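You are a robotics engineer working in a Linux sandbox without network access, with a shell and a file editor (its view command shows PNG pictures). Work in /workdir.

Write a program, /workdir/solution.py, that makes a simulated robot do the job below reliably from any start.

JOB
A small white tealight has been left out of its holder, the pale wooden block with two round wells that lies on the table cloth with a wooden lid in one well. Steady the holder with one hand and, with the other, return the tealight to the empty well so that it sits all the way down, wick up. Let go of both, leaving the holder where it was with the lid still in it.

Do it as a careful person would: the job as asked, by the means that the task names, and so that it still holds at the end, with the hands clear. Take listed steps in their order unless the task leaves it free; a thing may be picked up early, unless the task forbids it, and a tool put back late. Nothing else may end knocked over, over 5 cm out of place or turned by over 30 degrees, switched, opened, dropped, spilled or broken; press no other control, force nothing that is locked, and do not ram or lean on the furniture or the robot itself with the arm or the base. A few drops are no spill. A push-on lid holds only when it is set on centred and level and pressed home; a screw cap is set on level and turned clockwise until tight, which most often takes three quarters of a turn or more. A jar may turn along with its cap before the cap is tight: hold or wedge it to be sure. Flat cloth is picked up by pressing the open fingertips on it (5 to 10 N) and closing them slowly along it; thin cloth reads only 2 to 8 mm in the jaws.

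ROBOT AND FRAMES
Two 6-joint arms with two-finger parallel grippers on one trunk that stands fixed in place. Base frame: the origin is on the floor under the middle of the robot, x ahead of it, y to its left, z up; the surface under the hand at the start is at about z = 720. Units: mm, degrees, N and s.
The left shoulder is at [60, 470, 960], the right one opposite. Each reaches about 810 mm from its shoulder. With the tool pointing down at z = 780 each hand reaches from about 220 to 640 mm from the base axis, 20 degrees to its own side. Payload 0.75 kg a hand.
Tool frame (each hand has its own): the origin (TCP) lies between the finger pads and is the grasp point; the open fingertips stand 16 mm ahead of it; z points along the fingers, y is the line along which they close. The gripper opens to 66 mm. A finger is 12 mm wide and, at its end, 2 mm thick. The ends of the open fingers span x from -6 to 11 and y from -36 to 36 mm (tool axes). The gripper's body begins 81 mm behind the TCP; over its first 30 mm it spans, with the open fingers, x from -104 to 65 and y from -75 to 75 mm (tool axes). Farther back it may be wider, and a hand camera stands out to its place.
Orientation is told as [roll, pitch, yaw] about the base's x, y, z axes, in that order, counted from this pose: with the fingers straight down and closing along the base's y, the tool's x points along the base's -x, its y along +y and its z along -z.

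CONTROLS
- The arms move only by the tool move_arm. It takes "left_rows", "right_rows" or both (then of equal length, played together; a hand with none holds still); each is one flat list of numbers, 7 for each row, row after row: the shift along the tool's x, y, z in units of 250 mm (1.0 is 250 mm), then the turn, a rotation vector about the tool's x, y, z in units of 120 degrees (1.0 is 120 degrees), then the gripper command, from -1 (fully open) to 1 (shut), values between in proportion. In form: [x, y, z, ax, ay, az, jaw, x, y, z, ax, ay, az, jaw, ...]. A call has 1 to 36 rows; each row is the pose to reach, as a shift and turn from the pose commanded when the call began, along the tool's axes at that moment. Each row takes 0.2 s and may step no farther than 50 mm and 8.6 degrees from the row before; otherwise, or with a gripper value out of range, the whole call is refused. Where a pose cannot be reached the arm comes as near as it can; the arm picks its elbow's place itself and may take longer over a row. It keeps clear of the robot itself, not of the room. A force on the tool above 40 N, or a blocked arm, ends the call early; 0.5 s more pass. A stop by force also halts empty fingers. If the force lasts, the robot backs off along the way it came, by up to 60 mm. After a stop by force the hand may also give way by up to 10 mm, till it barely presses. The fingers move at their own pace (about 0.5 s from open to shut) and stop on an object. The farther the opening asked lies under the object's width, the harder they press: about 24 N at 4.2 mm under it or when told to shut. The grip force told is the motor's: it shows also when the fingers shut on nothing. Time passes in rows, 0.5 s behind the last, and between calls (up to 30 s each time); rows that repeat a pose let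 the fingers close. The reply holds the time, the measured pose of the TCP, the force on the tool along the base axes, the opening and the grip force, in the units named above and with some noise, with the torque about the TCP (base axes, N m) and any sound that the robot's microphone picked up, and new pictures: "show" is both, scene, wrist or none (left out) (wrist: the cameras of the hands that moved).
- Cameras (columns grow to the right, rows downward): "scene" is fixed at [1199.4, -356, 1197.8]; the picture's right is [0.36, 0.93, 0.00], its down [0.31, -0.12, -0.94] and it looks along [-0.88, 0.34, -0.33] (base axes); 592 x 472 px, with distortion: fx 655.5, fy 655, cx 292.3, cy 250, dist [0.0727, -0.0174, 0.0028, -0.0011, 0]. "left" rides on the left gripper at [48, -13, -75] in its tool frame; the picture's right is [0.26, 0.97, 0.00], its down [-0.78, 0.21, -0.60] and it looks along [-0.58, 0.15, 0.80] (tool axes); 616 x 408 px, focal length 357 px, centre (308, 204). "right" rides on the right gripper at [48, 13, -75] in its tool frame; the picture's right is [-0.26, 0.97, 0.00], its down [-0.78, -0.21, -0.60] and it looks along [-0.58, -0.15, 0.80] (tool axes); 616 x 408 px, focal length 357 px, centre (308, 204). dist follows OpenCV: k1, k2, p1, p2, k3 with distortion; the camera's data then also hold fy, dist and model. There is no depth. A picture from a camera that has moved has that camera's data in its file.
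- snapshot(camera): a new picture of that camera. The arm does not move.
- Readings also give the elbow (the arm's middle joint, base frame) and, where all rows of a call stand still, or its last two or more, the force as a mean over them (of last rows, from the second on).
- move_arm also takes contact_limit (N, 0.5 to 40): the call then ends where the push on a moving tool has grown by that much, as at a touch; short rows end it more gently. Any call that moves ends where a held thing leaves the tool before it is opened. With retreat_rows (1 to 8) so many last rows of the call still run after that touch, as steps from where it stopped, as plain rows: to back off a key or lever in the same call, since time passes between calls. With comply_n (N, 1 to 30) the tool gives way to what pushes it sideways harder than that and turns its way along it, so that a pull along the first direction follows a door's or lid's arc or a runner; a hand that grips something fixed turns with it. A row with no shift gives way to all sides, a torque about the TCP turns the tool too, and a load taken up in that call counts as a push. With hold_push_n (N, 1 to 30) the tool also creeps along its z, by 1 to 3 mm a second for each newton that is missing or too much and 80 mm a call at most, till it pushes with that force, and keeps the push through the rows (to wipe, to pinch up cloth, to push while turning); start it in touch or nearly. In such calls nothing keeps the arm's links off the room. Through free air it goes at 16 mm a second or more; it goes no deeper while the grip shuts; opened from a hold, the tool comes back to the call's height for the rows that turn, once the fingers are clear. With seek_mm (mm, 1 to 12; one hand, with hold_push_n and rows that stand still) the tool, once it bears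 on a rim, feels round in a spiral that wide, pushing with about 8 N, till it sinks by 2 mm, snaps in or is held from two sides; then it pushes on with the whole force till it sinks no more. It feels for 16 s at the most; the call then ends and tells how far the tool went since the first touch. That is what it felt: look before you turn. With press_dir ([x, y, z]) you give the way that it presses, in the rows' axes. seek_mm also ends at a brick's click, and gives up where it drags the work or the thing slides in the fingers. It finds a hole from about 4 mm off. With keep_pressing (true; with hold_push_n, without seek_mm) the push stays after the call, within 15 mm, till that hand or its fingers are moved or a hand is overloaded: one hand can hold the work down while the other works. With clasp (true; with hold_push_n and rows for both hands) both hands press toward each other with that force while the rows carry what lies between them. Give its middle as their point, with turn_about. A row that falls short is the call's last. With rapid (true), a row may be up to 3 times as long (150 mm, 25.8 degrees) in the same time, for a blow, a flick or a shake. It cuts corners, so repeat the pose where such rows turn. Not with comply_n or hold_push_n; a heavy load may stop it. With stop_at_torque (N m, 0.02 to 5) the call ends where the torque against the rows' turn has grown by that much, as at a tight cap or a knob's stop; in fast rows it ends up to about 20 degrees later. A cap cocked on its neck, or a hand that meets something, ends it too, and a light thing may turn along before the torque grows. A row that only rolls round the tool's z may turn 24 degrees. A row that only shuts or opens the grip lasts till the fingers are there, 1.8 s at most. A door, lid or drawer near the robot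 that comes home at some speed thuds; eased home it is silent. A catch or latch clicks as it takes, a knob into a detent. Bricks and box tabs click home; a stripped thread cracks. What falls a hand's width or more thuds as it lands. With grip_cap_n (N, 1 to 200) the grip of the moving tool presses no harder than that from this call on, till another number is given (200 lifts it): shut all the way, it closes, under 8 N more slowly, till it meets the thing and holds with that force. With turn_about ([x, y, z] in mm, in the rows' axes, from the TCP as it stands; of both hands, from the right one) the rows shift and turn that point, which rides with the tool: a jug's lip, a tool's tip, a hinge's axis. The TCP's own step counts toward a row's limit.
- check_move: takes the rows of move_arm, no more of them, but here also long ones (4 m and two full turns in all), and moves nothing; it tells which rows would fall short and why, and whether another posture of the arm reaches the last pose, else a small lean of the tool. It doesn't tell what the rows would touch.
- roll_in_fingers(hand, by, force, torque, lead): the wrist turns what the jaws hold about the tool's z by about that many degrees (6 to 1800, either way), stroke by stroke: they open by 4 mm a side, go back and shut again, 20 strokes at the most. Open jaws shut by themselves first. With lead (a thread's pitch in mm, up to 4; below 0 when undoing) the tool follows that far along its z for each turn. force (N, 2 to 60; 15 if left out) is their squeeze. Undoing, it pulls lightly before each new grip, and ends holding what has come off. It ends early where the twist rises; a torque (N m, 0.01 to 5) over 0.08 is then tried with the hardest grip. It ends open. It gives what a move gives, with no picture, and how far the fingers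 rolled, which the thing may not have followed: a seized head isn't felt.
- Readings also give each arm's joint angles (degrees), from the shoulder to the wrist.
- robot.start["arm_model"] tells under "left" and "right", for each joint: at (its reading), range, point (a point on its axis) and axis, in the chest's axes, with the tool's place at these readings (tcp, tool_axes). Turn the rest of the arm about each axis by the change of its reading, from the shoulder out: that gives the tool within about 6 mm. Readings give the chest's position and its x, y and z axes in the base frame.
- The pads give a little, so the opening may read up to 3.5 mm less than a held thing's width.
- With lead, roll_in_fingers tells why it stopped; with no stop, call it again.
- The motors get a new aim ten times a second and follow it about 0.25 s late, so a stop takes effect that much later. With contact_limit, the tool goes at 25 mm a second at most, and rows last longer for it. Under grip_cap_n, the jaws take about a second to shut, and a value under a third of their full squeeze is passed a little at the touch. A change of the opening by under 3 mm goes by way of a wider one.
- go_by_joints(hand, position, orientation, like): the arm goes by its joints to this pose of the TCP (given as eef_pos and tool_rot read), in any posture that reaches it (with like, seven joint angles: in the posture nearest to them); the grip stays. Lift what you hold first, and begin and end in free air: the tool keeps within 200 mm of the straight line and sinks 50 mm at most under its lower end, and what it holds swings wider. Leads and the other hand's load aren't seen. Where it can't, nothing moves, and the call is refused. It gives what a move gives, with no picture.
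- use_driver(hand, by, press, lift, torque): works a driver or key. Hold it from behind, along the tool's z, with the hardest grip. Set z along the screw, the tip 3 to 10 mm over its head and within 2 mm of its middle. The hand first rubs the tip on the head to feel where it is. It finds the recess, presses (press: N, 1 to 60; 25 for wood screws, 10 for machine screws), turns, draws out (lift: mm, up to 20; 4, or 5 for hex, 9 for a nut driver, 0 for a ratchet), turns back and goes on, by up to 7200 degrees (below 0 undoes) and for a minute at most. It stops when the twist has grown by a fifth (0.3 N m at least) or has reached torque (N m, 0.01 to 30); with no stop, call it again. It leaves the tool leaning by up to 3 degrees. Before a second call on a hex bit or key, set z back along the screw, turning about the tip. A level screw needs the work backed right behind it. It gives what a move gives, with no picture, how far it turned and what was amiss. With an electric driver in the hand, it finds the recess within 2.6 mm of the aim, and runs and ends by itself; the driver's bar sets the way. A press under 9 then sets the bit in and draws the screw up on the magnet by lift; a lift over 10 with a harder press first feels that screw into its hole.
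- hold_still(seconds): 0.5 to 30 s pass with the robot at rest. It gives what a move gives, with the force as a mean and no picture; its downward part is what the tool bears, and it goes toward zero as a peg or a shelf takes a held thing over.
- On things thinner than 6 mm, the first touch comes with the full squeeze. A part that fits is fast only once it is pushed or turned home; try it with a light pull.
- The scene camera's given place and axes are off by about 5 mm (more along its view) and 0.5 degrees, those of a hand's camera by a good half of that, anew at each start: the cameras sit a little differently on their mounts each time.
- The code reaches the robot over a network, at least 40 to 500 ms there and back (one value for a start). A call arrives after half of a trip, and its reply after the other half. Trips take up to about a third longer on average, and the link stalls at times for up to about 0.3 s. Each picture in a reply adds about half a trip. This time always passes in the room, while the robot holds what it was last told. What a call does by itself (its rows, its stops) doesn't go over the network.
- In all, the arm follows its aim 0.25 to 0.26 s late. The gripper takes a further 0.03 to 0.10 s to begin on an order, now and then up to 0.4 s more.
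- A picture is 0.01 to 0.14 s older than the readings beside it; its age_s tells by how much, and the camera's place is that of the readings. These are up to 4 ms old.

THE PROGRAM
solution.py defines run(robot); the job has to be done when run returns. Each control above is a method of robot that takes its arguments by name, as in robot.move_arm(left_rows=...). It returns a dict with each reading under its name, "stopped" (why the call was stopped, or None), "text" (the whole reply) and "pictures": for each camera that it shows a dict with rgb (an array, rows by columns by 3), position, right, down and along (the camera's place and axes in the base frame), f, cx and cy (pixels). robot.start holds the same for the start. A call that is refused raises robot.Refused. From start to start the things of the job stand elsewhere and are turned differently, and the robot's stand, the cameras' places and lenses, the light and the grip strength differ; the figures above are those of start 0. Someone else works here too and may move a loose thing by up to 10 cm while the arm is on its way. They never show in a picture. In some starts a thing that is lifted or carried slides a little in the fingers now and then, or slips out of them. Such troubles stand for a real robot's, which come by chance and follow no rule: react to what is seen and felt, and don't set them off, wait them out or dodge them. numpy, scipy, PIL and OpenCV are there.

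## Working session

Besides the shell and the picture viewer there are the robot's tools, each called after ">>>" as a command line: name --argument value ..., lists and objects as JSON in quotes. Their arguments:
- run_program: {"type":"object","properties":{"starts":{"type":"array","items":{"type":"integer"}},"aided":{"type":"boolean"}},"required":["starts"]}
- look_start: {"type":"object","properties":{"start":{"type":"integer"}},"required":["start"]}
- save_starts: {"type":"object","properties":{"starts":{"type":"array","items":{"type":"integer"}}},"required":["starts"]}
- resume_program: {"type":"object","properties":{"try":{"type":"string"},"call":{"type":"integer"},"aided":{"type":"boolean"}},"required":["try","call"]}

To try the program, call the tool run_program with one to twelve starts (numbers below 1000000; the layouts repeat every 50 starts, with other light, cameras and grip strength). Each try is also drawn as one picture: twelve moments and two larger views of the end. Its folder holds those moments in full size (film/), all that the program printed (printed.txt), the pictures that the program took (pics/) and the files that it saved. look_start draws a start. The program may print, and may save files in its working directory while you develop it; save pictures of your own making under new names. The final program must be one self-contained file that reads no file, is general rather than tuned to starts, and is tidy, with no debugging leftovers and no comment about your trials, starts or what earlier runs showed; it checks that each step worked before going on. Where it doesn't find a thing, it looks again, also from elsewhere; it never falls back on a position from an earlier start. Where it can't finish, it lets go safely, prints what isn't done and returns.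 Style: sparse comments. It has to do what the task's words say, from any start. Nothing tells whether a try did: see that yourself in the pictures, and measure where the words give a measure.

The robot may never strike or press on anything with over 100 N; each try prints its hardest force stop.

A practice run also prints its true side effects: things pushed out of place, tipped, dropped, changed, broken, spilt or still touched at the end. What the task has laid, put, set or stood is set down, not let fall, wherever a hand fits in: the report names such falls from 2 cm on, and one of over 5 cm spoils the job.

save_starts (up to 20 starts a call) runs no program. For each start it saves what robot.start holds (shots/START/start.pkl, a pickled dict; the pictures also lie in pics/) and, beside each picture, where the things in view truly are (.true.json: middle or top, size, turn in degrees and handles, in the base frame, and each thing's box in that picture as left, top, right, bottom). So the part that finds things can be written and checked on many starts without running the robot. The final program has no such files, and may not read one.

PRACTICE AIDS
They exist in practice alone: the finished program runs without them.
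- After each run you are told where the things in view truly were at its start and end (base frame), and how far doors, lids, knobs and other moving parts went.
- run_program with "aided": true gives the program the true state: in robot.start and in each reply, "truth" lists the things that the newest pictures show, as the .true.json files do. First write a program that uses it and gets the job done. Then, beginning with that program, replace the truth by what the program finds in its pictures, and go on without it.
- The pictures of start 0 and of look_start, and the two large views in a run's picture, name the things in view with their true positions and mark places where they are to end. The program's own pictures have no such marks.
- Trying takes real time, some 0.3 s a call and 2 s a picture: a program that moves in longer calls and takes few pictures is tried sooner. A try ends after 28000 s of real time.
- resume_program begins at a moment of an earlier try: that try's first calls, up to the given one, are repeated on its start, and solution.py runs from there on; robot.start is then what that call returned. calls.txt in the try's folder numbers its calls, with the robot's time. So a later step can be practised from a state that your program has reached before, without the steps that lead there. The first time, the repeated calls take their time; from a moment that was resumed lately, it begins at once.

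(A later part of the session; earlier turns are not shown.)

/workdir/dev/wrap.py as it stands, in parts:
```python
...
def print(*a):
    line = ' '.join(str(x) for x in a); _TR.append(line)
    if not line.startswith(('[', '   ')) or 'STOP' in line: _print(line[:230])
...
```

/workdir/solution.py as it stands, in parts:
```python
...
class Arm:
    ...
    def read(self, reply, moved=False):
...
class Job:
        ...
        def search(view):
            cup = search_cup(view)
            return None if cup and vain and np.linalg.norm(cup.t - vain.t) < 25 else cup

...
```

>>> run_program --starts '[1100,1101,1102,1103,1104,1105,1106,1107,1108,1109,1110,1137]'

```text
start 1100: the program ran to its end; ended at 88 s after 36 calls; force stops 0; side effects: none; picture: runs/050_start1100/film.png
truly, at the start (base frame, mm): wooden holder block middle [420.0, -50.0, 736.0], turned -90.0 degrees; tealight middle [337.0, 59.0, 728.0], turned -14.0 degrees; block top [420.0, -29.0, 735.0], turned -90.0 degrees; round wooden lid middle [420.0, -72.0, 740.0], turned -90.0 degrees; felt waxing block middle [600.0, 180.0, 735.0], turned -98.0 degrees; sanding block middle [670.0, -100.0, 735.0], turned -15.0 degrees; beeswax block middle [650.0, -230.0, 732.0], turned -78.0 degrees; foil wrapping sheet middle [410.0, -450.0, 721.0], its own corners [[338.0, -355.0, 721.0], [324.0, -534.0, 720.0], [484.0, -545.0, 720.0], [495.0, -367.0, 721.0]], 100% lying open
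truly, at the end (base frame, mm): wooden holder block middle [421.0, -50.0, 736.0], turned -89.0 degrees; tealight middle [420.0, -28.0, 743.0], turned -10.0 degrees; block top [421.0, -28.0, 735.0], turned -89.0 degrees; round wooden lid middle [422.0, -71.0, 740.0], turned -90.0 degrees; felt waxing block middle [600.0, 180.0, 735.0], turned -98.0 degrees; sanding block middle [670.0, -100.0, 735.0], turned -15.0 degrees; beeswax block middle [650.0, -230.0, 732.0], turned -78.0 degrees; foil wrapping sheet middle [410.0, -450.0, 721.0], its own corners [[338.0, -355.0, 721.0], [324.0, -534.0, 720.0], [484.0, -545.0, 720.0], [495.0, -367.0, 721.0]], 100% lying open
The tealight sits in its well.

start 1101: the program ran to its end; ended at 88 s after 38 calls; force stops 0; side effects: none; picture: runs/050_start1101/film.png
truly, at the start (base frame, mm): wooden holder block middle [420.0, -100.0, 736.0], turned -90.0 degrees; tealight middle [373.0, 40.0, 728.0], turned -68.0 degrees; block top [420.0, -79.0, 735.0], turned -90.0 degrees; round wooden lid middle [420.0, -122.0, 740.0], turned -90.0 degrees; beeswax block middle [650.0, -280.0, 732.0], turned -78.0 degrees; sanding block middle [670.0, -150.0, 735.0], turned -15.0 degrees; foil wrapping sheet middle [410.0, -500.0, 721.0], its own corners [[338.0, -405.0, 721.0], [324.0, -584.0, 720.0], [484.0, -595.0, 720.0], [495.0, -417.0, 721.0]], 100% lying open; felt waxing block middle [600.0, 130.0, 735.0], turned -98.0 degrees
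truly, at the end (base frame, mm): wooden holder block middle [422.0, -100.0, 736.0], turned -90.0 degrees; tealight middle [421.0, -78.0, 743.0], turned -70.0 degrees; block top [422.0, -78.0, 735.0], turned -90.0 degrees; round wooden lid middle [422.0, -121.0, 740.0], turned -90.0 degrees; beeswax block middle [650.0, -280.0, 732.0], turned -78.0 degrees; sanding block middle [670.0, -150.0, 735.0], turned -15.0 degrees; foil wrapping sheet middle [410.0, -500.0, 721.0], its own corners [[338.0, -405.0, 721.0], [324.0, -584.0, 720.0], [484.0, -595.0, 720.0], [495.0, -417.0, 721.0]], 100% lying open
The tealight sits in its well.

start 1102: the program ran to its end; ended at 101 s after 35 calls; force stops 0; side effects: none; picture: runs/050_start1102/film.png
truly, at the start (base frame, mm): wooden holder block middle [420.0, -50.0, 736.0], turned -90.0 degrees; tealight middle [508.0, 2.0, 728.0], turned -151.0 degrees; block top [420.0, -29.0, 735.0], turned -90.0 degrees; round wooden lid middle [420.0, -72.0, 740.0], turned -90.0 degrees; foil wrapping sheet middle [410.0, -450.0, 721.0], its own corners [[338.0, -355.0, 721.0], [324.0, -534.0, 720.0], [484.0, -545.0, 720.0], [495.0, -367.0, 721.0]], 100% lying open; felt waxing block middle [600.0, 180.0, 735.0], turned -98.0 degrees; beeswax block middle [650.0, -230.0, 732.0], turned -78.0 degrees; sanding block middle [670.0, -100.0, 735.0], turned -15.0 degrees
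truly, at the end (base frame, mm): wooden holder block middle [421.0, -49.0, 736.0], turned -90.0 degrees; tealight middle [422.0, -28.0, 743.0], turned -159.0 degrees; block top [421.0, -27.0, 735.0], turned -90.0 degrees; round wooden lid middle [421.0, -70.0, 740.0], turned -90.0 degrees; felt waxing block middle [600.0, 180.0, 735.0], turned -98.0 degrees; foil wrapping sheet middle [410.0, -450.0, 721.0], its own corners [[338.0, -355.0, 721.0], [324.0, -534.0, 720.0], [484.0, -545.0, 720.0], [495.0, -367.0, 721.0]], 100% lying open; beeswax block middle [650.0, -230.0, 732.0], turned -78.0 degrees; sanding block middle [670.0, -100.0, 735.0], turned -15.0 degrees
The tealight sits in its well.

start 1103: the program ran to its end; ended at 97 s after 36 calls; force stops 0; side effects: none; picture: runs/050_start1103/film.png
truly, at the start (base frame, mm): wooden holder block middle [470.0, -50.0, 736.0], turned -90.0 degrees; tealight middle [398.0, 103.0, 728.0], turned 3.0 degrees; block top [470.0, -29.0, 735.0], turned -90.0 degrees; round wooden lid middle [470.0, -72.0, 740.0], turned -90.0 degrees; felt waxing block middle [650.0, 180.0, 735.0], turned -98.0 degrees; beeswax block middle [700.0, -230.0, 732.0], turned -78.0 degrees; foil wrapping sheet middle [460.0, -450.0, 721.0], its own corners [[388.0, -355.0, 721.0], [374.0, -534.0, 720.0], [534.0, -545.0, 720.0], [545.0, -367.0, 721.0]], 100% lying open; sanding block middle [720.0, -100.0, 735.0], turned -15.0 degrees
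truly, at the end (base frame, mm): wooden holder block middle [469.0, -50.0, 736.0], turned -91.0 degrees; tealight middle [469.0, -28.0, 743.0], turned -1.0 degrees; block top [470.0, -28.0, 735.0], turned -91.0 degrees; round wooden lid middle [469.0, -71.0, 740.0], turned -90.0 degrees; felt waxing block middle [650.0, 180.0, 735.0], turned -98.0 degrees; beeswax block middle [700.0, -230.0, 732.0], turned -78.0 degrees; foil wrapping sheet middle [460.0, -450.0, 721.0], its own corners [[388.0, -355.0, 721.0], [374.0, -534.0, 720.0], [534.0, -545.0, 720.0], [545.0, -367.0, 721.0]], 100% lying open; sanding block middle [720.0, -100.0, 735.0], turned -15.0 degrees
The tealight sits in its well.

start 1104: the program ran to its end; ended at 90 s after 36 calls; force stops 0; side effects: none; picture: runs/050_start1104/film.png
truly, at the start (base frame, mm): wooden holder block middle [420.0, -50.0, 736.0], turned -90.0 degrees; tealight middle [435.0, 163.0, 728.0], turned -22.0 degrees; block top [420.0, -29.0, 735.0], turned -90.0 degrees; round wooden lid middle [420.0, -72.0, 740.0], turned -90.0 degrees; felt waxing block middle [600.0, 180.0, 735.0], turned -98.0 degrees; sanding block middle [670.0, -100.0, 735.0], turned -15.0 degrees; beeswax block middle [650.0, -230.0, 732.0], turned -78.0 degrees
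truly, at the end (base frame, mm): wooden holder block middle [419.0, -50.0, 736.0], turned -91.0 degrees; tealight middle [419.0, -28.0, 743.0], turned -38.0 degrees; block top [419.0, -28.0, 735.0], turned -91.0 degrees; round wooden lid middle [420.0, -71.0, 740.0], turned -90.0 degrees; felt waxing block middle [600.0, 180.0, 735.0], turned -98.0 degrees; beeswax block middle [650.0, -230.0, 732.0], turned -78.0 degrees; sanding block middle [670.0, -100.0, 735.0], turned -15.0 degrees; foil wrapping sheet middle [410.0, -450.0, 721.0], its own corners [[338.0, -355.0, 721.0], [324.0, -534.0, 720.0], [484.0, -545.0, 720.0], [495.0, -367.0, 721.0]], 100% lying open
The tealight sits in its well.

start 1105: the program ran to its end; ended at 87 s after 37 calls; force stops 0; side effects: none; picture: runs/050_start1105/film.png
truly, at the start (base frame, mm): wooden holder block middle [420.0, 0.0, 736.0], turned -90.0 degrees; tealight middle [389.0, 155.0, 728.0], turned 31.0 degrees; block top [420.0, 21.0, 735.0], turned -90.0 degrees; round wooden lid middle [420.0, -22.0, 740.0], turned -90.0 degrees; felt waxing block middle [600.0, 230.0, 735.0], turned -98.0 degrees
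truly, at the end (base frame, mm): wooden holder block middle [421.0, 0.0, 736.0], turned -90.0 degrees; tealight middle [421.0, 22.0, 743.0], turned 25.0 degrees; block top [420.0, 22.0, 735.0], turned -90.0 degrees; round wooden lid middle [420.0, -21.0, 740.0], turned -90.0 degrees; felt waxing block middle [600.0, 230.0, 735.0], turned -98.0 degrees; foil wrapping sheet middle [410.0, -400.0, 721.0], its own corners [[338.0, -305.0, 721.0], [324.0, -484.0, 720.0], [484.0, -495.0, 720.0], [495.0, -317.0, 721.0]], 100% lying open
The tealight sits in its well.

start 1106: the program ran to its end; ended at 77 s after 34 calls; force stops 0; side effects: none; picture: runs/050_start1106/film.png
truly, at the start (base frame, mm): wooden holder block middle [420.0, -50.0, 736.0], turned -90.0 degrees; tealight middle [499.0, 2.0, 728.0], turned -60.0 degrees; block top [420.0, -29.0, 735.0], turned -90.0 degrees; round wooden lid middle [420.0, -72.0, 740.0], turned -90.0 degrees; foil wrapping sheet middle [410.0, -450.0, 721.0], its own corners [[338.0, -355.0, 721.0], [324.0, -534.0, 720.0], [484.0, -545.0, 720.0], [495.0, -367.0, 721.0]], 100% lying open; felt waxing block middle [600.0, 180.0, 735.0], turned -98.0 degrees; beeswax block middle [650.0, -230.0, 732.0], turned -78.0 degrees; sanding block middle [670.0, -100.0, 735.0], turned -15.0 degrees
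truly, at the end (base frame, mm): wooden holder block middle [420.0, -50.0, 736.0], turned -90.0 degrees; tealight middle [420.0, -29.0, 743.0], turned -66.0 degrees; block top [420.0, -28.0, 735.0], turned -90.0 degrees; round wooden lid middle [420.0, -71.0, 740.0], turned -90.0 degrees; foil wrapping sheet middle [410.0, -450.0, 721.0], its own corners [[338.0, -355.0, 721.0], [324.0, -534.0, 720.0], [484.0, -545.0, 720.0], [495.0, -367.0, 721.0]], 100% lying open; felt waxing block middle [600.0, 180.0, 735.0], turned -98.0 degrees; beeswax block middle [650.0, -230.0, 732.0], turned -78.0 degrees; sanding block middle [670.0, -100.0, 735.0], turned -15.0 degrees
The tealight sits in its well.

start 1107: the program ran to its end; ended at 102 s after 44 calls; force stops 0; side effects: none; picture: runs/050_start1107/film.png
truly, at the start (base frame, mm): wooden holder block middle [420.0, -100.0, 736.0], turned -90.0 degrees; tealight middle [453.0, 96.0, 728.0], turned -22.0 degrees; block top [420.0, -79.0, 735.0], turned -90.0 degrees; round wooden lid middle [420.0, -122.0, 740.0], turned -90.0 degrees; beeswax block middle [650.0, -280.0, 732.0], turned -78.0 degrees; sanding block middle [670.0, -150.0, 735.0], turned -15.0 degrees; foil wrapping sheet middle [410.0, -500.0, 721.0], its own corners [[338.0, -405.0, 721.0], [324.0, -584.0, 720.0], [484.0, -595.0, 720.0], [495.0, -417.0, 721.0]], 100% lying open; felt waxing block middle [600.0, 130.0, 735.0], turned -98.0 degrees
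truly, at the end (base frame, mm): wooden holder block middle [420.0, -100.0, 736.0], turned -90.0 degrees; tealight middle [421.0, -79.0, 743.0], turned -34.0 degrees; block top [420.0, -79.0, 735.0], turned -90.0 degrees; round wooden lid middle [420.0, -122.0, 740.0], turned -90.0 degrees; beeswax block middle [650.0, -280.0, 732.0], turned -78.0 degrees; sanding block middle [670.0, -150.0, 735.0], turned -15.0 degrees; foil wrapping sheet middle [410.0, -500.0, 721.0], its own corners [[338.0, -405.0, 721.0], [324.0, -584.0, 720.0], [484.0, -595.0, 720.0], [495.0, -417.0, 721.0]], 100% lying open
The tealight sits in its well.

start 1108: the program ran to its end; ended at 101 s after 39 calls; force stops 0; side effects: none; picture: runs/050_start1108/film.png
truly, at the start (base frame, mm): wooden holder block middle [420.0, -100.0, 736.0], turned -90.0 degrees; tealight middle [357.0, 25.0, 728.0], turned 154.0 degrees; block top [420.0, -79.0, 735.0], turned -90.0 degrees; round wooden lid middle [420.0, -122.0, 740.0], turned -90.0 degrees; felt waxing block middle [600.0, 130.0, 735.0], turned -98.0 degrees; beeswax block middle [650.0, -280.0, 732.0], turned -78.0 degrees; sanding block middle [670.0, -150.0, 735.0], turned -15.0 degrees; foil wrapping sheet middle [410.0, -500.0, 721.0], its own corners [[338.0, -405.0, 721.0], [324.0, -584.0, 720.0], [484.0, -595.0, 720.0], [495.0, -417.0, 721.0]], 100% lying open
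truly, at the end (base frame, mm): wooden holder block middle [420.0, -99.0, 736.0], turned -90.0 degrees; tealight middle [419.0, -77.0, 743.0], turned 154.0 degrees; block top [420.0, -77.0, 735.0], turned -90.0 degrees; round wooden lid middle [420.0, -120.0, 740.0], turned -90.0 degrees; felt waxing block middle [600.0, 130.0, 735.0], turned -98.0 degrees; beeswax block middle [650.0, -280.0, 732.0], turned -78.0 degrees; sanding block middle [670.0, -150.0, 735.0], turned -15.0 degrees; foil wrapping sheet middle [410.0, -500.0, 721.0], its own corners [[338.0, -405.0, 721.0], [324.0, -584.0, 720.0], [484.0, -595.0, 720.0], [495.0, -417.0, 721.0]], 100% lying open
The tealight sits in its well.

start 1109: the program ran to its end; ended at 101 s after 39 calls; force stops 0; side effects: none; picture: runs/050_start1109/film.png
truly, at the start (base frame, mm): wooden holder block middle [420.0, -50.0, 736.0], turned -90.0 degrees; tealight middle [461.0, 29.0, 728.0], turned -179.0 degrees; block top [420.0, -29.0, 735.0], turned -90.0 degrees; round wooden lid middle [420.0, -72.0, 740.0], turned -90.0 degrees; felt waxing block middle [600.0, 180.0, 735.0], turned -98.0 degrees; sanding block middle [670.0, -100.0, 735.0], turned -15.0 degrees; beeswax block middle [650.0, -230.0, 732.0], turned -78.0 degrees; foil wrapping sheet middle [410.0, -450.0, 721.0], its own corners [[338.0, -355.0, 721.0], [324.0, -534.0, 720.0], [484.0, -545.0, 720.0], [495.0, -367.0, 721.0]], 100% lying open
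truly, at the end (base frame, mm): wooden holder block middle [418.0, -50.0, 736.0], turned -90.0 degrees; tealight middle [418.0, -28.0, 743.0], turned 169.0 degrees; block top [418.0, -28.0, 735.0], turned -90.0 degrees; round wooden lid middle [418.0, -71.0, 740.0], turned -90.0 degrees; felt waxing block middle [600.0, 180.0, 735.0], turned -98.0 degrees; sanding block middle [670.0, -100.0, 735.0], turned -15.0 degrees; beeswax block middle [650.0, -230.0, 732.0], turned -78.0 degrees; foil wrapping sheet middle [410.0, -450.0, 721.0], its own corners [[338.0, -355.0, 721.0], [324.0, -534.0, 720.0], [484.0, -545.0, 720.0], [495.0, -367.0, 721.0]], 100% lying open
The tealight sits in its well.

start 1110: the program ran to its end; ended at 91 s after 37 calls; force stops 0; side effects: none; picture: runs/050_start1110/film.png
truly, at the start (base frame, mm): wooden holder block middle [420.0, -100.0, 736.0], turned -90.0 degrees; tealight middle [459.0, 26.0, 728.0], turned 91.0 degrees; block top [420.0, -79.0, 735.0], turned -90.0 degrees; round wooden lid middle [420.0, -122.0, 740.0], turned -90.0 degrees; felt waxing block middle [600.0, 130.0, 735.0], turned -98.0 degrees; beeswax block middle [650.0, -280.0, 732.0], turned -78.0 degrees; sanding block middle [670.0, -150.0, 735.0], turned -15.0 degrees; foil wrapping sheet middle [410.0, -500.0, 721.0], its own corners [[338.0, -405.0, 721.0], [324.0, -584.0, 720.0], [484.0, -595.0, 720.0], [495.0, -417.0, 721.0]], 100% lying open
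truly, at the end (base frame, mm): wooden holder block middle [420.0, -100.0, 736.0], turned -89.0 degrees; tealight middle [420.0, -78.0, 743.0], turned 83.0 degrees; block top [420.0, -79.0, 735.0], turned -89.0 degrees; round wooden lid middle [420.0, -122.0, 740.0], turned -90.0 degrees; beeswax block middle [650.0, -280.0, 732.0], turned -78.0 degrees; sanding block middle [670.0, -150.0, 735.0], turned -15.0 degrees; foil wrapping sheet middle [410.0, -500.0, 721.0], its own corners [[338.0, -405.0, 721.0], [324.0, -584.0, 720.0], [484.0, -595.0, 720.0], [495.0, -417.0, 721.0]], 100% lying open
The tealight sits in its well.

start 1137: the program ran to its end; ended at 212 s after 89 calls; force stops 0; side effects: none; picture: runs/050_start1137/film.png
truly, at the start (base frame, mm): wooden holder block middle [226.0, -297.0, 736.0], turned -135.0 degrees; tealight middle [279.0, -115.0, 728.0], turned 14.0 degrees; block top [241.0, -282.0, 735.0], turned -135.0 degrees; sanding block middle [368.0, -509.0, 735.0], turned -60.0 degrees; round wooden lid middle [211.0, -312.0, 740.0], turned -135.0 degrees; beeswax block middle [262.0, -587.0, 732.0], turned -123.0 degrees; felt waxing block middle [516.0, -262.0, 735.0], turned -143.0 degrees; inspection lamp middle [694.0, -467.0, 948.0], turned -105.0 degrees
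truly, at the end (base frame, mm): wooden holder block middle [232.0, -292.0, 736.0], turned -135.0 degrees; tealight middle [247.0, -277.0, 743.0], turned -3.0 degrees; block top [247.0, -277.0, 735.0], turned -135.0 degrees; sanding block middle [368.0, -509.0, 735.0], turned -60.0 degrees; round wooden lid middle [217.0, -307.0, 740.0], turned -135.0 degrees; beeswax block middle [262.0, -587.0, 732.0], turned -123.0 degrees; felt waxing block middle [516.0, -262.0, 735.0], turned -143.0 degrees; inspection lamp middle [694.0, -467.0, 948.0], turned -105.0 degrees
The tealight sits in its well.
```

>>> run_program --starts '[1111,1112,1113,1114,1115,1116,1117,1118,1119,1120,1121,1122]'

```text
start 1111: the program ran to its end; ended at 89 s after 38 calls; force stops 0; side effects: none; picture: runs/051_start1111/film.png
truly, at the start (base frame, mm): wooden holder block middle [420.0, -100.0, 736.0], turned -90.0 degrees; tealight middle [325.0, 106.0, 728.0], turned -156.0 degrees; block top [420.0, -79.0, 735.0], turned -90.0 degrees; round wooden lid middle [420.0, -122.0, 740.0], turned -90.0 degrees; felt waxing block middle [600.0, 130.0, 735.0], turned -98.0 degrees; sanding block middle [670.0, -150.0, 735.0], turned -15.0 degrees; beeswax block middle [650.0, -280.0, 732.0], turned -78.0 degrees
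truly, at the end (base frame, mm): wooden holder block middle [420.0, -100.0, 736.0], turned -90.0 degrees; tealight middle [420.0, -79.0, 743.0], turned -156.0 degrees; block top [420.0, -78.0, 735.0], turned -90.0 degrees; round wooden lid middle [420.0, -121.0, 740.0], turned -90.0 degrees; felt waxing block middle [600.0, 130.0, 735.0], turned -98.0 degrees; sanding block middle [670.0, -150.0, 735.0], turned -15.0 degrees; beeswax block middle [650.0, -280.0, 732.0], turned -78.0 degrees
The tealight sits in its well.

start 1112: the program ran to its end; ended at 112 s after 42 calls; force stops 0; side effects: none; picture: runs/051_start1112/film.png
truly, at the start (base frame, mm): wooden holder block middle [420.0, -50.0, 736.0], turned -90.0 degrees; tealight middle [535.0, 46.0, 728.0], turned 175.0 degrees; block top [420.0, -29.0, 735.0], turned -90.0 degrees; round wooden lid middle [420.0, -72.0, 740.0], turned -90.0 degrees; beeswax block middle [650.0, -230.0, 732.0], turned -78.0 degrees; foil wrapping sheet middle [410.0, -450.0, 721.0], its own corners [[338.0, -355.0, 721.0], [324.0, -534.0, 720.0], [484.0, -545.0, 720.0], [495.0, -367.0, 721.0]], 100% lying open; sanding block middle [670.0, -100.0, 735.0], turned -15.0 degrees; felt waxing block middle [600.0, 180.0, 735.0], turned -98.0 degrees; small carton middle [791.0, -427.0, 775.0], turned -87.0 degrees
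truly, at the end (base frame, mm): wooden holder block middle [420.0, -49.0, 736.0], turned -90.0 degrees; tealight middle [420.0, -28.0, 743.0], turned 154.0 degrees; block top [420.0, -28.0, 735.0], turned -90.0 degrees; round wooden lid middle [421.0, -71.0, 740.0], turned -90.0 degrees; beeswax block middle [650.0, -230.0, 732.0], turned -78.0 degrees; foil wrapping sheet middle [410.0, -450.0, 721.0], its own corners [[338.0, -355.0, 721.0], [324.0, -534.0, 720.0], [484.0, -545.0, 720.0], [495.0, -367.0, 721.0]], 100% lying open; sanding block middle [670.0, -100.0, 735.0], turned -15.0 degrees; felt waxing block middle [600.0, 180.0, 735.0], turned -98.0 degrees; small carton middle [791.0, -427.0, 775.0], turned -87.0 degrees
truly, parts that move: inspection lamp switch slides from 0 (shut) to 2 (open) mm: -0 at the start, -0 to -0 on the way, -0 at the end
Looking again: the tealight is no longer where it was
The tealight sits in its well.

start 1113: the program ran to its end; ended at 89 s after 37 calls; force stops 0; side effects: none; picture: runs/051_start1113/film.png
truly, at the start (base frame, mm): wooden holder block middle [470.0, -50.0, 736.0], turned -90.0 degrees; tealight middle [567.0, 49.0, 728.0], turned 108.0 degrees; block top [470.0, -29.0, 735.0], turned -90.0 degrees; round wooden lid middle [470.0, -72.0, 740.0], turned -90.0 degrees; felt waxing block middle [650.0, 180.0, 735.0], turned -98.0 degrees; foil wrapping sheet middle [460.0, -450.0, 721.0], its own corners [[388.0, -355.0, 721.0], [374.0, -534.0, 720.0], [534.0, -545.0, 720.0], [545.0, -367.0, 721.0]], 100% lying open; beeswax block middle [700.0, -230.0, 732.0], turned -78.0 degrees; sanding block middle [720.0, -100.0, 735.0], turned -15.0 degrees
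truly, at the end (base frame, mm): wooden holder block middle [469.0, -49.0, 736.0], turned -90.0 degrees; tealight middle [469.0, -28.0, 743.0], turned 101.0 degrees; block top [469.0, -28.0, 735.0], turned -90.0 degrees; round wooden lid middle [468.0, -71.0, 740.0], turned -90.0 degrees; foil wrapping sheet middle [460.0, -450.0, 721.0], its own corners [[388.0, -355.0, 721.0], [374.0, -534.0, 720.0], [534.0, -545.0, 720.0], [545.0, -367.0, 721.0]], 100% lying open; beeswax block middle [700.0, -230.0, 732.0], turned -78.0 degrees; sanding block middle [720.0, -100.0, 735.0], turned -15.0 degrees
The tealight sits in its well.

start 1114: the program ran to its end; ended at 103 s after 45 calls; force stops 0; side effects: none; picture: runs/051_start1114/film.png
truly, at the start (base frame, mm): wooden holder block middle [420.0, -100.0, 736.0], turned -90.0 degrees; tealight middle [525.0, 100.0, 728.0], turned 4.0 degrees; block top [420.0, -79.0, 735.0], turned -90.0 degrees; round wooden lid middle [420.0, -122.0, 740.0], turned -90.0 degrees; felt waxing block middle [600.0, 130.0, 735.0], turned -98.0 degrees; sanding block middle [670.0, -150.0, 735.0], turned -15.0 degrees; beeswax block middle [650.0, -280.0, 732.0], turned -78.0 degrees; foil wrapping sheet middle [410.0, -500.0, 721.0], its own corners [[338.0, -405.0, 721.0], [324.0, -584.0, 720.0], [484.0, -595.0, 720.0], [495.0, -417.0, 721.0]], 100% lying open
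truly, at the end (base frame, mm): wooden holder block middle [419.0, -102.0, 736.0], turned -91.0 degrees; tealight middle [419.0, -81.0, 743.0], turned -10.0 degrees; block top [419.0, -80.0, 735.0], turned -91.0 degrees; round wooden lid middle [419.0, -123.0, 740.0], turned -90.0 degrees; felt waxing block middle [600.0, 130.0, 735.0], turned -98.0 degrees; sanding block middle [670.0, -150.0, 735.0], turned -15.0 degrees; beeswax block middle [650.0, -280.0, 732.0], turned -78.0 degrees; foil wrapping sheet middle [410.0, -500.0, 721.0], its own corners [[338.0, -405.0, 721.0], [324.0, -584.0, 720.0], [484.0, -595.0, 720.0], [495.0, -417.0, 721.0]], 100% lying open
The tealight sits in its well.

start 1115: the program ran to its end; ended at 89 s after 35 calls; force stops 0; side effects: none; picture: runs/051_start1115/film.png
truly, at the start (base frame, mm): wooden holder block middle [470.0, -50.0, 736.0], turned -90.0 degrees; tealight middle [494.0, 85.0, 728.0], turned -35.0 degrees; block top [470.0, -29.0, 735.0], turned -90.0 degrees; round wooden lid middle [470.0, -72.0, 740.0], turned -90.0 degrees; felt waxing block middle [650.0, 180.0, 735.0], turned -98.0 degrees; foil wrapping sheet middle [460.0, -450.0, 721.0], its own corners [[388.0, -355.0, 721.0], [374.0, -534.0, 720.0], [534.0, -545.0, 720.0], [545.0, -367.0, 721.0]], 100% lying open
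truly, at the end (base frame, mm): wooden holder block middle [470.0, -49.0, 736.0], turned -90.0 degrees; tealight middle [470.0, -28.0, 743.0], turned -39.0 degrees; block top [470.0, -28.0, 735.0], turned -90.0 degrees; round wooden lid middle [470.0, -71.0, 740.0], turned -90.0 degrees; foil wrapping sheet middle [460.0, -450.0, 721.0], its own corners [[388.0, -355.0, 721.0], [374.0, -534.0, 720.0], [534.0, -545.0, 720.0], [545.0, -367.0, 721.0]], 100% lying open
The tealight sits in its well.

start 1116: the program ran to its end; ended at 111 s after 43 calls; force stops 0; side effects: none; picture: runs/051_start1116/film.png
truly, at the start (base frame, mm): wooden holder block middle [420.0, -50.0, 736.0], turned -90.0 degrees; tealight middle [346.0, -13.0, 728.0], turned -155.0 degrees; block top [420.0, -29.0, 735.0], turned -90.0 degrees; round wooden lid middle [420.0, -72.0, 740.0], turned -90.0 degrees; beeswax block middle [650.0, -230.0, 732.0], turned -78.0 degrees; sanding block middle [670.0, -100.0, 735.0], turned -15.0 degrees; felt waxing block middle [600.0, 180.0, 735.0], turned -98.0 degrees; foil wrapping sheet middle [410.0, -450.0, 721.0], its own corners [[338.0, -355.0, 721.0], [324.0, -534.0, 720.0], [484.0, -545.0, 720.0], [495.0, -367.0, 721.0]], 100% lying open
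truly, at the end (base frame, mm): wooden holder block middle [420.0, -50.0, 736.0], turned -89.0 degrees; tealight middle [421.0, -28.0, 743.0], turned -159.0 degrees; block top [420.0, -28.0, 735.0], turned -89.0 degrees; round wooden lid middle [421.0, -71.0, 740.0], turned -89.0 degrees; beeswax block middle [650.0, -230.0, 732.0], turned -78.0 degrees; sanding block middle [670.0, -100.0, 735.0], turned -15.0 degrees; foil wrapping sheet middle [410.0, -450.0, 721.0], its own corners [[338.0, -355.0, 721.0], [324.0, -534.0, 720.0], [484.0, -545.0, 720.0], [495.0, -367.0, 721.0]], 100% lying open
Looking again: the tealight is no longer where it was
The tealight sits in its well.

start 1117: the program ran to its end; ended at 109 s after 43 calls; force stops 0; side effects: none; picture: runs/051_start1117/film.png
truly, at the start (base frame, mm): wooden holder block middle [470.0, -100.0, 736.0], turned -90.0 degrees; tealight middle [536.0, 82.0, 728.0], turned 117.0 degrees; block top [470.0, -79.0, 735.0], turned -90.0 degrees; round wooden lid middle [470.0, -122.0, 740.0], turned -90.0 degrees; felt waxing block middle [650.0, 130.0, 735.0], turned -98.0 degrees; foil wrapping sheet middle [460.0, -500.0, 721.0], its own corners [[388.0, -405.0, 721.0], [374.0, -584.0, 720.0], [534.0, -595.0, 720.0], [545.0, -417.0, 721.0]], 100% lying open; beeswax block middle [700.0, -280.0, 732.0], turned -78.0 degrees; sanding block middle [720.0, -150.0, 735.0], turned -15.0 degrees
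truly, at the end (base frame, mm): wooden holder block middle [471.0, -100.0, 736.0], turned -90.0 degrees; tealight middle [470.0, -79.0, 743.0], turned 133.0 degrees; block top [471.0, -79.0, 735.0], turned -90.0 degrees; round wooden lid middle [471.0, -122.0, 740.0], turned -90.0 degrees; felt waxing block middle [650.0, 130.0, 735.0], turned -98.0 degrees; foil wrapping sheet middle [460.0, -500.0, 721.0], its own corners [[388.0, -405.0, 721.0], [374.0, -584.0, 720.0], [534.0, -595.0, 720.0], [545.0, -417.0, 721.0]], 100% lying open; beeswax block middle [700.0, -280.0, 732.0], turned -78.0 degrees; sanding block middle [720.0, -150.0, 735.0], turned -15.0 degrees
Looking again: the tealight is no longer where it was
Looking again: the tealight is not where it was seen
The tealight sits in its well.

start 1118: the program ran to its end; ended at 109 s after 37 calls; force stops 0; side effects: none; picture: runs/051_start1118/film.png
truly, at the start (base frame, mm): wooden holder block middle [420.0, -50.0, 736.0], turned -90.0 degrees; tealight middle [495.0, 132.0, 728.0], turned -109.0 degrees; block top [420.0, -29.0, 735.0], turned -90.0 degrees; round wooden lid middle [420.0, -72.0, 740.0], turned -90.0 degrees; beeswax block middle [650.0, -230.0, 732.0], turned -78.0 degrees; sanding block middle [670.0, -100.0, 735.0], turned -15.0 degrees; foil wrapping sheet middle [410.0, -450.0, 721.0], its own corners [[338.0, -355.0, 721.0], [324.0, -534.0, 720.0], [484.0, -545.0, 720.0], [495.0, -367.0, 721.0]], 100% lying open; felt waxing block middle [600.0, 180.0, 735.0], turned -98.0 degrees
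truly, at the end (base frame, mm): wooden holder block middle [420.0, -49.0, 736.0], turned -90.0 degrees; tealight middle [420.0, -27.0, 743.0], turned -125.0 degrees; block top [420.0, -28.0, 735.0], turned -90.0 degrees; round wooden lid middle [420.0, -71.0, 740.0], turned -90.0 degrees; beeswax block middle [650.0, -230.0, 732.0], turned -78.0 degrees; sanding block middle [670.0, -100.0, 735.0], turned -15.0 degrees; foil wrapping sheet middle [410.0, -450.0, 721.0], its own corners [[338.0, -355.0, 721.0], [324.0, -534.0, 720.0], [484.0, -545.0, 720.0], [495.0, -367.0, 721.0]], 100% lying open; felt waxing block middle [600.0, 180.0, 735.0], turned -98.0 degrees
The tealight sits in its well.

start 1119: the program ran to its end; ended at 168 s after 67 calls; force stops 0; side effects: none; picture: runs/051_start1119/film.png
truly, at the start (base frame, mm): wooden holder block middle [370.0, 0.0, 736.0], turned -90.0 degrees; tealight middle [339.0, 164.0, 728.0], turned 113.0 degrees; block top [370.0, 21.0, 735.0], turned -90.0 degrees; round wooden lid middle [370.0, -22.0, 740.0], turned -90.0 degrees; felt waxing block middle [550.0, 230.0, 735.0], turned -98.0 degrees; sanding block middle [620.0, -50.0, 735.0], turned -15.0 degrees; beeswax block middle [600.0, -180.0, 732.0], turned -78.0 degrees; foil wrapping sheet middle [360.0, -400.0, 721.0], its own corners [[288.0, -305.0, 721.0], [274.0, -484.0, 720.0], [434.0, -495.0, 720.0], [445.0, -317.0, 721.0]], 100% lying open
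truly, at the end (base frame, mm): wooden holder block middle [370.0, 0.0, 736.0], turned -91.0 degrees; tealight middle [370.0, 21.0, 743.0], turned 108.0 degrees; block top [370.0, 21.0, 735.0], turned -91.0 degrees; round wooden lid middle [370.0, -21.0, 740.0], turned -91.0 degrees; beeswax block middle [600.0, -180.0, 732.0], turned -78.0 degrees; sanding block middle [620.0, -50.0, 735.0], turned -15.0 degrees; foil wrapping sheet middle [360.0, -400.0, 721.0], its own corners [[288.0, -305.0, 721.0], [274.0, -484.0, 720.0], [434.0, -495.0, 720.0], [445.0, -317.0, 721.0]], 100% lying open
Looking again: the tealight sits badly in the fingers
The tealight sits in its well.

start 1120: the program ran to its end; ended at 92 s after 38 calls; force stops 0; side effects: none; picture: runs/051_start1120/film.png
truly, at the start (base frame, mm): wooden holder block middle [420.0, -100.0, 736.0], turned -90.0 degrees; tealight middle [525.0, -4.0, 728.0], turned 79.0 degrees; block top [420.0, -79.0, 735.0], turned -90.0 degrees; round wooden lid middle [420.0, -122.0, 740.0], turned -90.0 degrees; beeswax block middle [650.0, -280.0, 732.0], turned -78.0 degrees; sanding block middle [670.0, -150.0, 735.0], turned -15.0 degrees; foil wrapping sheet middle [410.0, -500.0, 721.0], its own corners [[338.0, -405.0, 721.0], [324.0, -584.0, 720.0], [484.0, -595.0, 720.0], [495.0, -417.0, 721.0]], 100% lying open; felt waxing block middle [600.0, 130.0, 735.0], turned -98.0 degrees
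truly, at the end (base frame, mm): wooden holder block middle [421.0, -100.0, 736.0], turned -89.0 degrees; tealight middle [421.0, -78.0, 743.0], turned 67.0 degrees; block top [421.0, -78.0, 735.0], turned -89.0 degrees; round wooden lid middle [422.0, -121.0, 740.0], turned -89.0 degrees; beeswax block middle [650.0, -280.0, 732.0], turned -78.0 degrees; sanding block middle [670.0, -150.0, 735.0], turned -15.0 degrees; foil wrapping sheet middle [410.0, -500.0, 721.0], its own corners [[338.0, -405.0, 721.0], [324.0, -584.0, 720.0], [484.0, -595.0, 720.0], [495.0, -417.0, 721.0]], 100% lying open
The tealight sits in its well.

start 1121: the program ran to its end; ended at 101 s after 37 calls; force stops 0; side effects: none; picture: runs/051_start1121/film.png
truly, at the start (base frame, mm): wooden holder block middle [370.0, -50.0, 736.0], turned -90.0 degrees; tealight middle [251.0, 78.0, 728.0], turned 94.0 degrees; block top [370.0, -29.0, 735.0], turned -90.0 degrees; felt waxing block middle [550.0, 180.0, 735.0], turned -98.0 degrees; round wooden lid middle [370.0, -72.0, 740.0], turned -90.0 degrees; sanding block middle [620.0, -100.0, 735.0], turned -15.0 degrees; beeswax block middle [600.0, -230.0, 732.0], turned -78.0 degrees; foil wrapping sheet middle [360.0, -450.0, 721.0], its own corners [[288.0, -355.0, 721.0], [274.0, -534.0, 720.0], [434.0, -545.0, 720.0], [445.0, -367.0, 721.0]], 100% lying open
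truly, at the end (base frame, mm): wooden holder block middle [370.0, -50.0, 736.0], turned -90.0 degrees; tealight middle [370.0, -29.0, 743.0], turned 90.0 degrees; block top [370.0, -28.0, 735.0], turned -90.0 degrees; felt waxing block middle [550.0, 180.0, 735.0], turned -98.0 degrees; round wooden lid middle [370.0, -71.0, 740.0], turned -90.0 degrees; sanding block middle [620.0, -100.0, 735.0], turned -15.0 degrees; beeswax block middle [600.0, -230.0, 732.0], turned -78.0 degrees; foil wrapping sheet middle [360.0, -450.0, 721.0], its own corners [[288.0, -355.0, 721.0], [274.0, -534.0, 720.0], [434.0, -545.0, 720.0], [445.0, -367.0, 721.0]], 100% lying open
The tealight sits in its well.

start 1122: the program ran to its end; ended at 105 s after 43 calls; force stops 0; side effects: none; picture: runs/051_start1122/film.png
truly, at the start (base frame, mm): wooden holder block middle [420.0, -50.0, 736.0], turned -90.0 degrees; tealight middle [543.0, 95.0, 728.0], turned -174.0 degrees; block top [420.0, -29.0, 735.0], turned -90.0 degrees; round wooden lid middle [420.0, -72.0, 740.0], turned -90.0 degrees; felt waxing block middle [600.0, 180.0, 735.0], turned -98.0 degrees; beeswax block middle [650.0, -230.0, 732.0], turned -78.0 degrees; foil wrapping sheet middle [410.0, -450.0, 721.0], its own corners [[338.0, -355.0, 721.0], [324.0, -534.0, 720.0], [484.0, -545.0, 720.0], [495.0, -367.0, 721.0]], 100% lying open; sanding block middle [670.0, -100.0, 735.0], turned -15.0 degrees
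truly, at the end (base frame, mm): wooden holder block middle [421.0, -49.0, 736.0], turned -89.0 degrees; tealight middle [421.0, -27.0, 743.0], turned 161.0 degrees; block top [421.0, -28.0, 735.0], turned -89.0 degrees; round wooden lid middle [421.0, -71.0, 740.0], turned -90.0 degrees; felt waxing block middle [600.0, 180.0, 735.0], turned -98.0 degrees; beeswax block middle [650.0, -230.0, 732.0], turned -78.0 degrees; foil wrapping sheet middle [410.0, -450.0, 721.0], its own corners [[338.0, -355.0, 721.0], [324.0, -534.0, 720.0], [484.0, -545.0, 720.0], [495.0, -367.0, 721.0]], 100% lying open; sanding block middle [670.0, -100.0, 735.0], turned -15.0 degrees
truly, parts that move: inspection lamp switch slides from 0 (shut) to 2 (open) mm: -0 at the start, -0 to -0 on the way, -0 at the end
Looking again: the tealight is no longer where it was
The tealight sits in its well.
```

>>> run_program --starts '[1123,1124,1125]'

```text
start 1123: the program ran to its end; ended at 86 s after 36 calls; force stops 0; side effects: none; picture: runs/052_start1123/film.png
truly, at the start (base frame, mm): wooden holder block middle [470.0, 0.0, 736.0], turned -90.0 degrees; tealight middle [391.0, 45.0, 728.0], turned 82.0 degrees; block top [470.0, 21.0, 735.0], turned -90.0 degrees; round wooden lid middle [470.0, -22.0, 740.0], turned -90.0 degrees; felt waxing block middle [650.0, 230.0, 735.0], turned -98.0 degrees; foil wrapping sheet middle [460.0, -400.0, 721.0], its own corners [[388.0, -305.0, 721.0], [374.0, -484.0, 720.0], [534.0, -495.0, 720.0], [545.0, -317.0, 721.0]], 100% lying open
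truly, at the end (base frame, mm): wooden holder block middle [469.0, 0.0, 736.0], turned -90.0 degrees; tealight middle [469.0, 22.0, 743.0], turned 88.0 degrees; block top [469.0, 22.0, 735.0], turned -90.0 degrees; round wooden lid middle [469.0, -21.0, 740.0], turned -90.0 degrees; foil wrapping sheet middle [460.0, -400.0, 721.0], its own corners [[388.0, -305.0, 721.0], [374.0, -484.0, 720.0], [534.0, -495.0, 720.0], [545.0, -317.0, 721.0]], 100% lying open
The tealight sits in its well.

start 1124: the program ran to its end; ended at 91 s after 36 calls; force stops 0; side effects: none; picture: runs/052_start1124/film.png
truly, at the start (base frame, mm): wooden holder block middle [370.0, -50.0, 736.0], turned -90.0 degrees; tealight middle [329.0, 109.0, 728.0], turned -149.0 degrees; block top [370.0, -29.0, 735.0], turned -90.0 degrees; round wooden lid middle [370.0, -72.0, 740.0], turned -90.0 degrees; beeswax block middle [600.0, -230.0, 732.0], turned -78.0 degrees; sanding block middle [620.0, -100.0, 735.0], turned -15.0 degrees; foil wrapping sheet middle [360.0, -450.0, 721.0], its own corners [[288.0, -355.0, 721.0], [274.0, -534.0, 720.0], [434.0, -545.0, 720.0], [445.0, -367.0, 721.0]], 100% lying open; felt waxing block middle [550.0, 180.0, 735.0], turned -98.0 degrees
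truly, at the end (base frame, mm): wooden holder block middle [371.0, -50.0, 736.0], turned -90.0 degrees; tealight middle [371.0, -28.0, 743.0], turned -152.0 degrees; block top [371.0, -28.0, 735.0], turned -90.0 degrees; round wooden lid middle [370.0, -71.0, 740.0], turned -90.0 degrees; beeswax block middle [600.0, -230.0, 732.0], turned -78.0 degrees; sanding block middle [620.0, -100.0, 735.0], turned -15.0 degrees; foil wrapping sheet middle [360.0, -450.0, 721.0], its own corners [[288.0, -355.0, 721.0], [274.0, -534.0, 720.0], [434.0, -545.0, 720.0], [445.0, -367.0, 721.0]], 100% lying open
The tealight sits in its well.

start 1125: the program ran to its end; ended at 87 s after 36 calls; force stops 0; side effects: none; picture: runs/052_start1125/film.png
truly, at the start (base frame, mm): wooden holder block middle [420.0, -50.0, 736.0], turned -90.0 degrees; tealight middle [513.0, 140.0, 728.0], turned -46.0 degrees; block top [420.0, -29.0, 735.0], turned -90.0 degrees; felt waxing block middle [600.0, 180.0, 735.0], turned -98.0 degrees; round wooden lid middle [420.0, -72.0, 740.0], turned -90.0 degrees; sanding block middle [670.0, -100.0, 735.0], turned -15.0 degrees
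truly, at the end (base frame, mm): wooden holder block middle [419.0, -50.0, 736.0], turned -89.0 degrees; tealight middle [420.0, -28.0, 743.0], turned -65.0 degrees; block top [419.0, -28.0, 735.0], turned -89.0 degrees; felt waxing block middle [600.0, 180.0, 735.0], turned -98.0 degrees; round wooden lid middle [419.0, -71.0, 740.0], turned -89.0 degrees; sanding block middle [670.0, -100.0, 735.0], turned -15.0 degrees
The tealight sits in its well.
```

```bash
cd /workdir && cmp solution.py dev/sol_048.py && echo same; ls runs/051_start1122 runs/051_start1122/pics | head -60; python3 - <<'E'
import ast,re,collections
src=open('/workdir/solution.py').read()
t=ast.parse(src)
defs=[]
for n in ast.walk(t):
    if isinstance(n,(ast.FunctionDef,ast.ClassDef)): defs.append(n.name)
for n in t.body:
    if isinstance(n,ast.Assign):
        for x in ast.walk(n.targets[0]):
            if isinstance(x,ast.Name): defs.append(x.id)
    if isinstance(n,(ast.Import,ast.ImportFrom)):
        defs+= [(a.asname or a.name) for a in n.names]
c=collections.Counter(re.findall(r'[A-Za-z_]\w*',src))
print('unused:',[d for d in defs if c[d]<2])
print([l for l in src.splitlines() if re.search(r'open\(|pickle|truth|trial|start \d|debug|imwrite|save',l)])
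E
```

```text
same
runs/051_start1122:
calls.txt
film
film.png
pics
printed.txt
solution.py

runs/051_start1122/pics:
000_left.json
000_left.png
000_right.json
000_right.png
000_scene.json
000_scene.png
001_scene.json
001_scene.png
002_right.json
002_right.png
004_right.json
004_right.png
005_right.json
005_right.png
006_right.json
006_right.png
009_left.json
009_left.png
011_left.json
011_left.png
012_left.json
012_left.png
014_left.json
014_left.png
018_left.json
018_left.png
020_left.json
020_left.png
021_left.json
021_left.png
023_left.json
023_left.png
024_left.json
024_left.png
026_left.json
026_left.png
027_left.json
027_left.png
028_left.json
028_left.png
029_left.json
029_left.png
031_left.json
031_left.png
033_left.json
033_left.png
034_left.json
034_left.png
035_left.json
035_left.png
037_left.json
unused: ['run']
[]
```

```bash
cd /workdir && python3 - <<'E'
import glob,re
from PIL import Image, ImageDraw
runs=sorted(glob.glob('runs/04[89]_start*')+glob.glob('runs/05[0-2]_start*'))
W,H=160,130
im=Image.new('RGB',(W*9,H*6))
for i,r in enumerate(runs):
    p=sorted(glob.glob(r+'/pics/*_left.png'))[-1]
    a=Image.open(p).convert('RGB').crop((130,60,490,352)).resize((W,H),Image.LANCZOS)
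    ImageDraw.Draw(a).text((2,2),r[-4:],fill=(255,0,0))
    im.paste(a,(i%9*W,i//9*H))
im.save('/tmp/ends.png'); print(len(runs))
import collections
c=collections.Counter()
for r in runs:
    L=[l.strip() for l in open(r+'/printed.txt') if l.startswith(('Looking','While','Not'))]
    if L: print(r,L)
E
```

```text
51
runs/048_start1076 ['Looking again: the tealight is no longer where it was']
runs/048_start1080 ['Looking again: the tealight is no longer where it was']
runs/048_start1085 ['Looking again: the tealight sits badly in the fingers']
runs/049_start1092 ['Looking again: the tealight is no longer where it was']
runs/049_start1094 ['Looking again: the tealight is no longer where it was']
runs/049_start1096 ['Looking again: the tealight is no longer where it was']
runs/049_start1098 ['Looking again: the tealight is no longer where it was']
runs/051_start1112 ['Looking again: the tealight is no longer where it was']
runs/051_start1116 ['Looking again: the tealight is no longer where it was']
runs/051_start1117 ['Looking again: the tealight is no longer where it was', 'Looking again: the tealight is not where it was seen']
runs/051_start1119 ['Looking again: the tealight sits badly in the fingers']
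runs/051_start1122 ['Looking again: the tealight is no longer where it was']
```

View /tmp/ends.png

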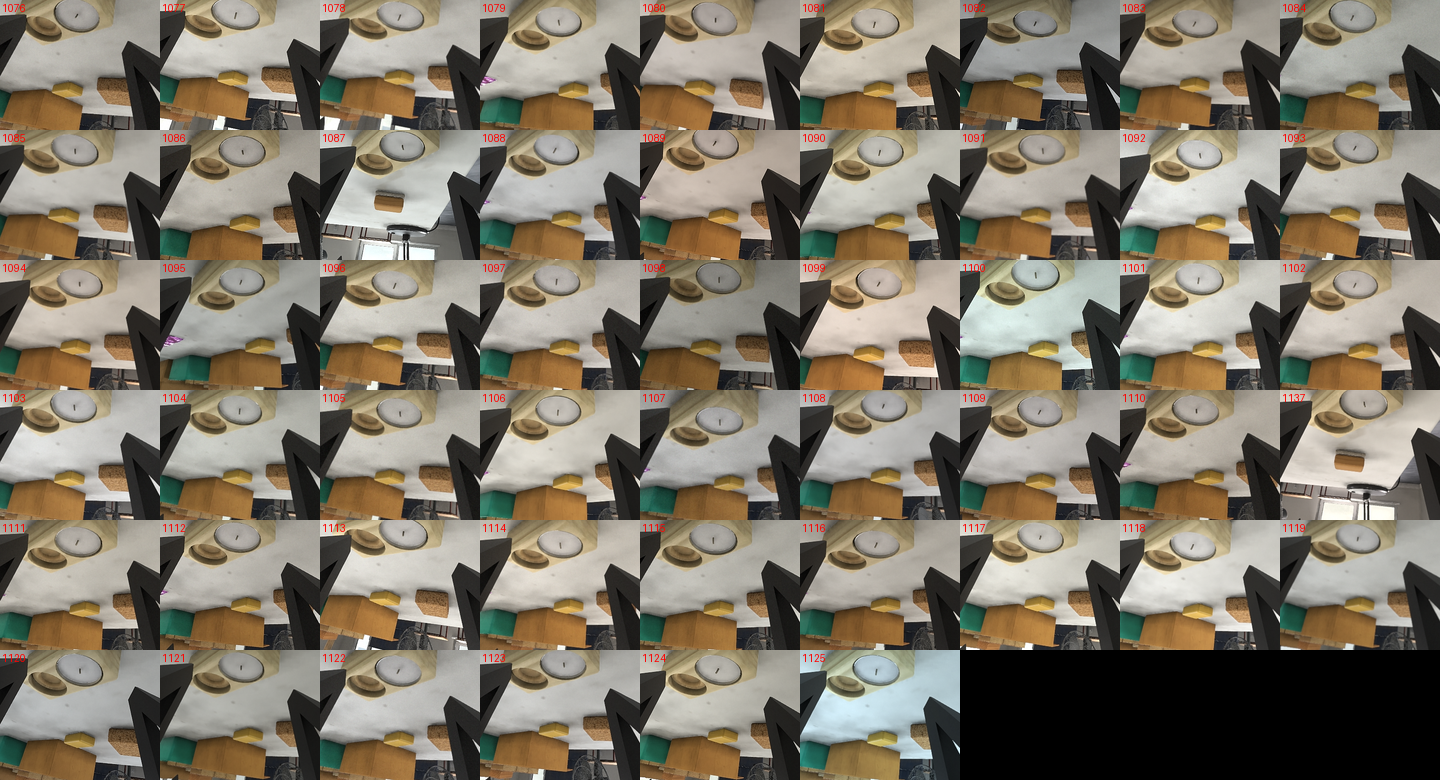

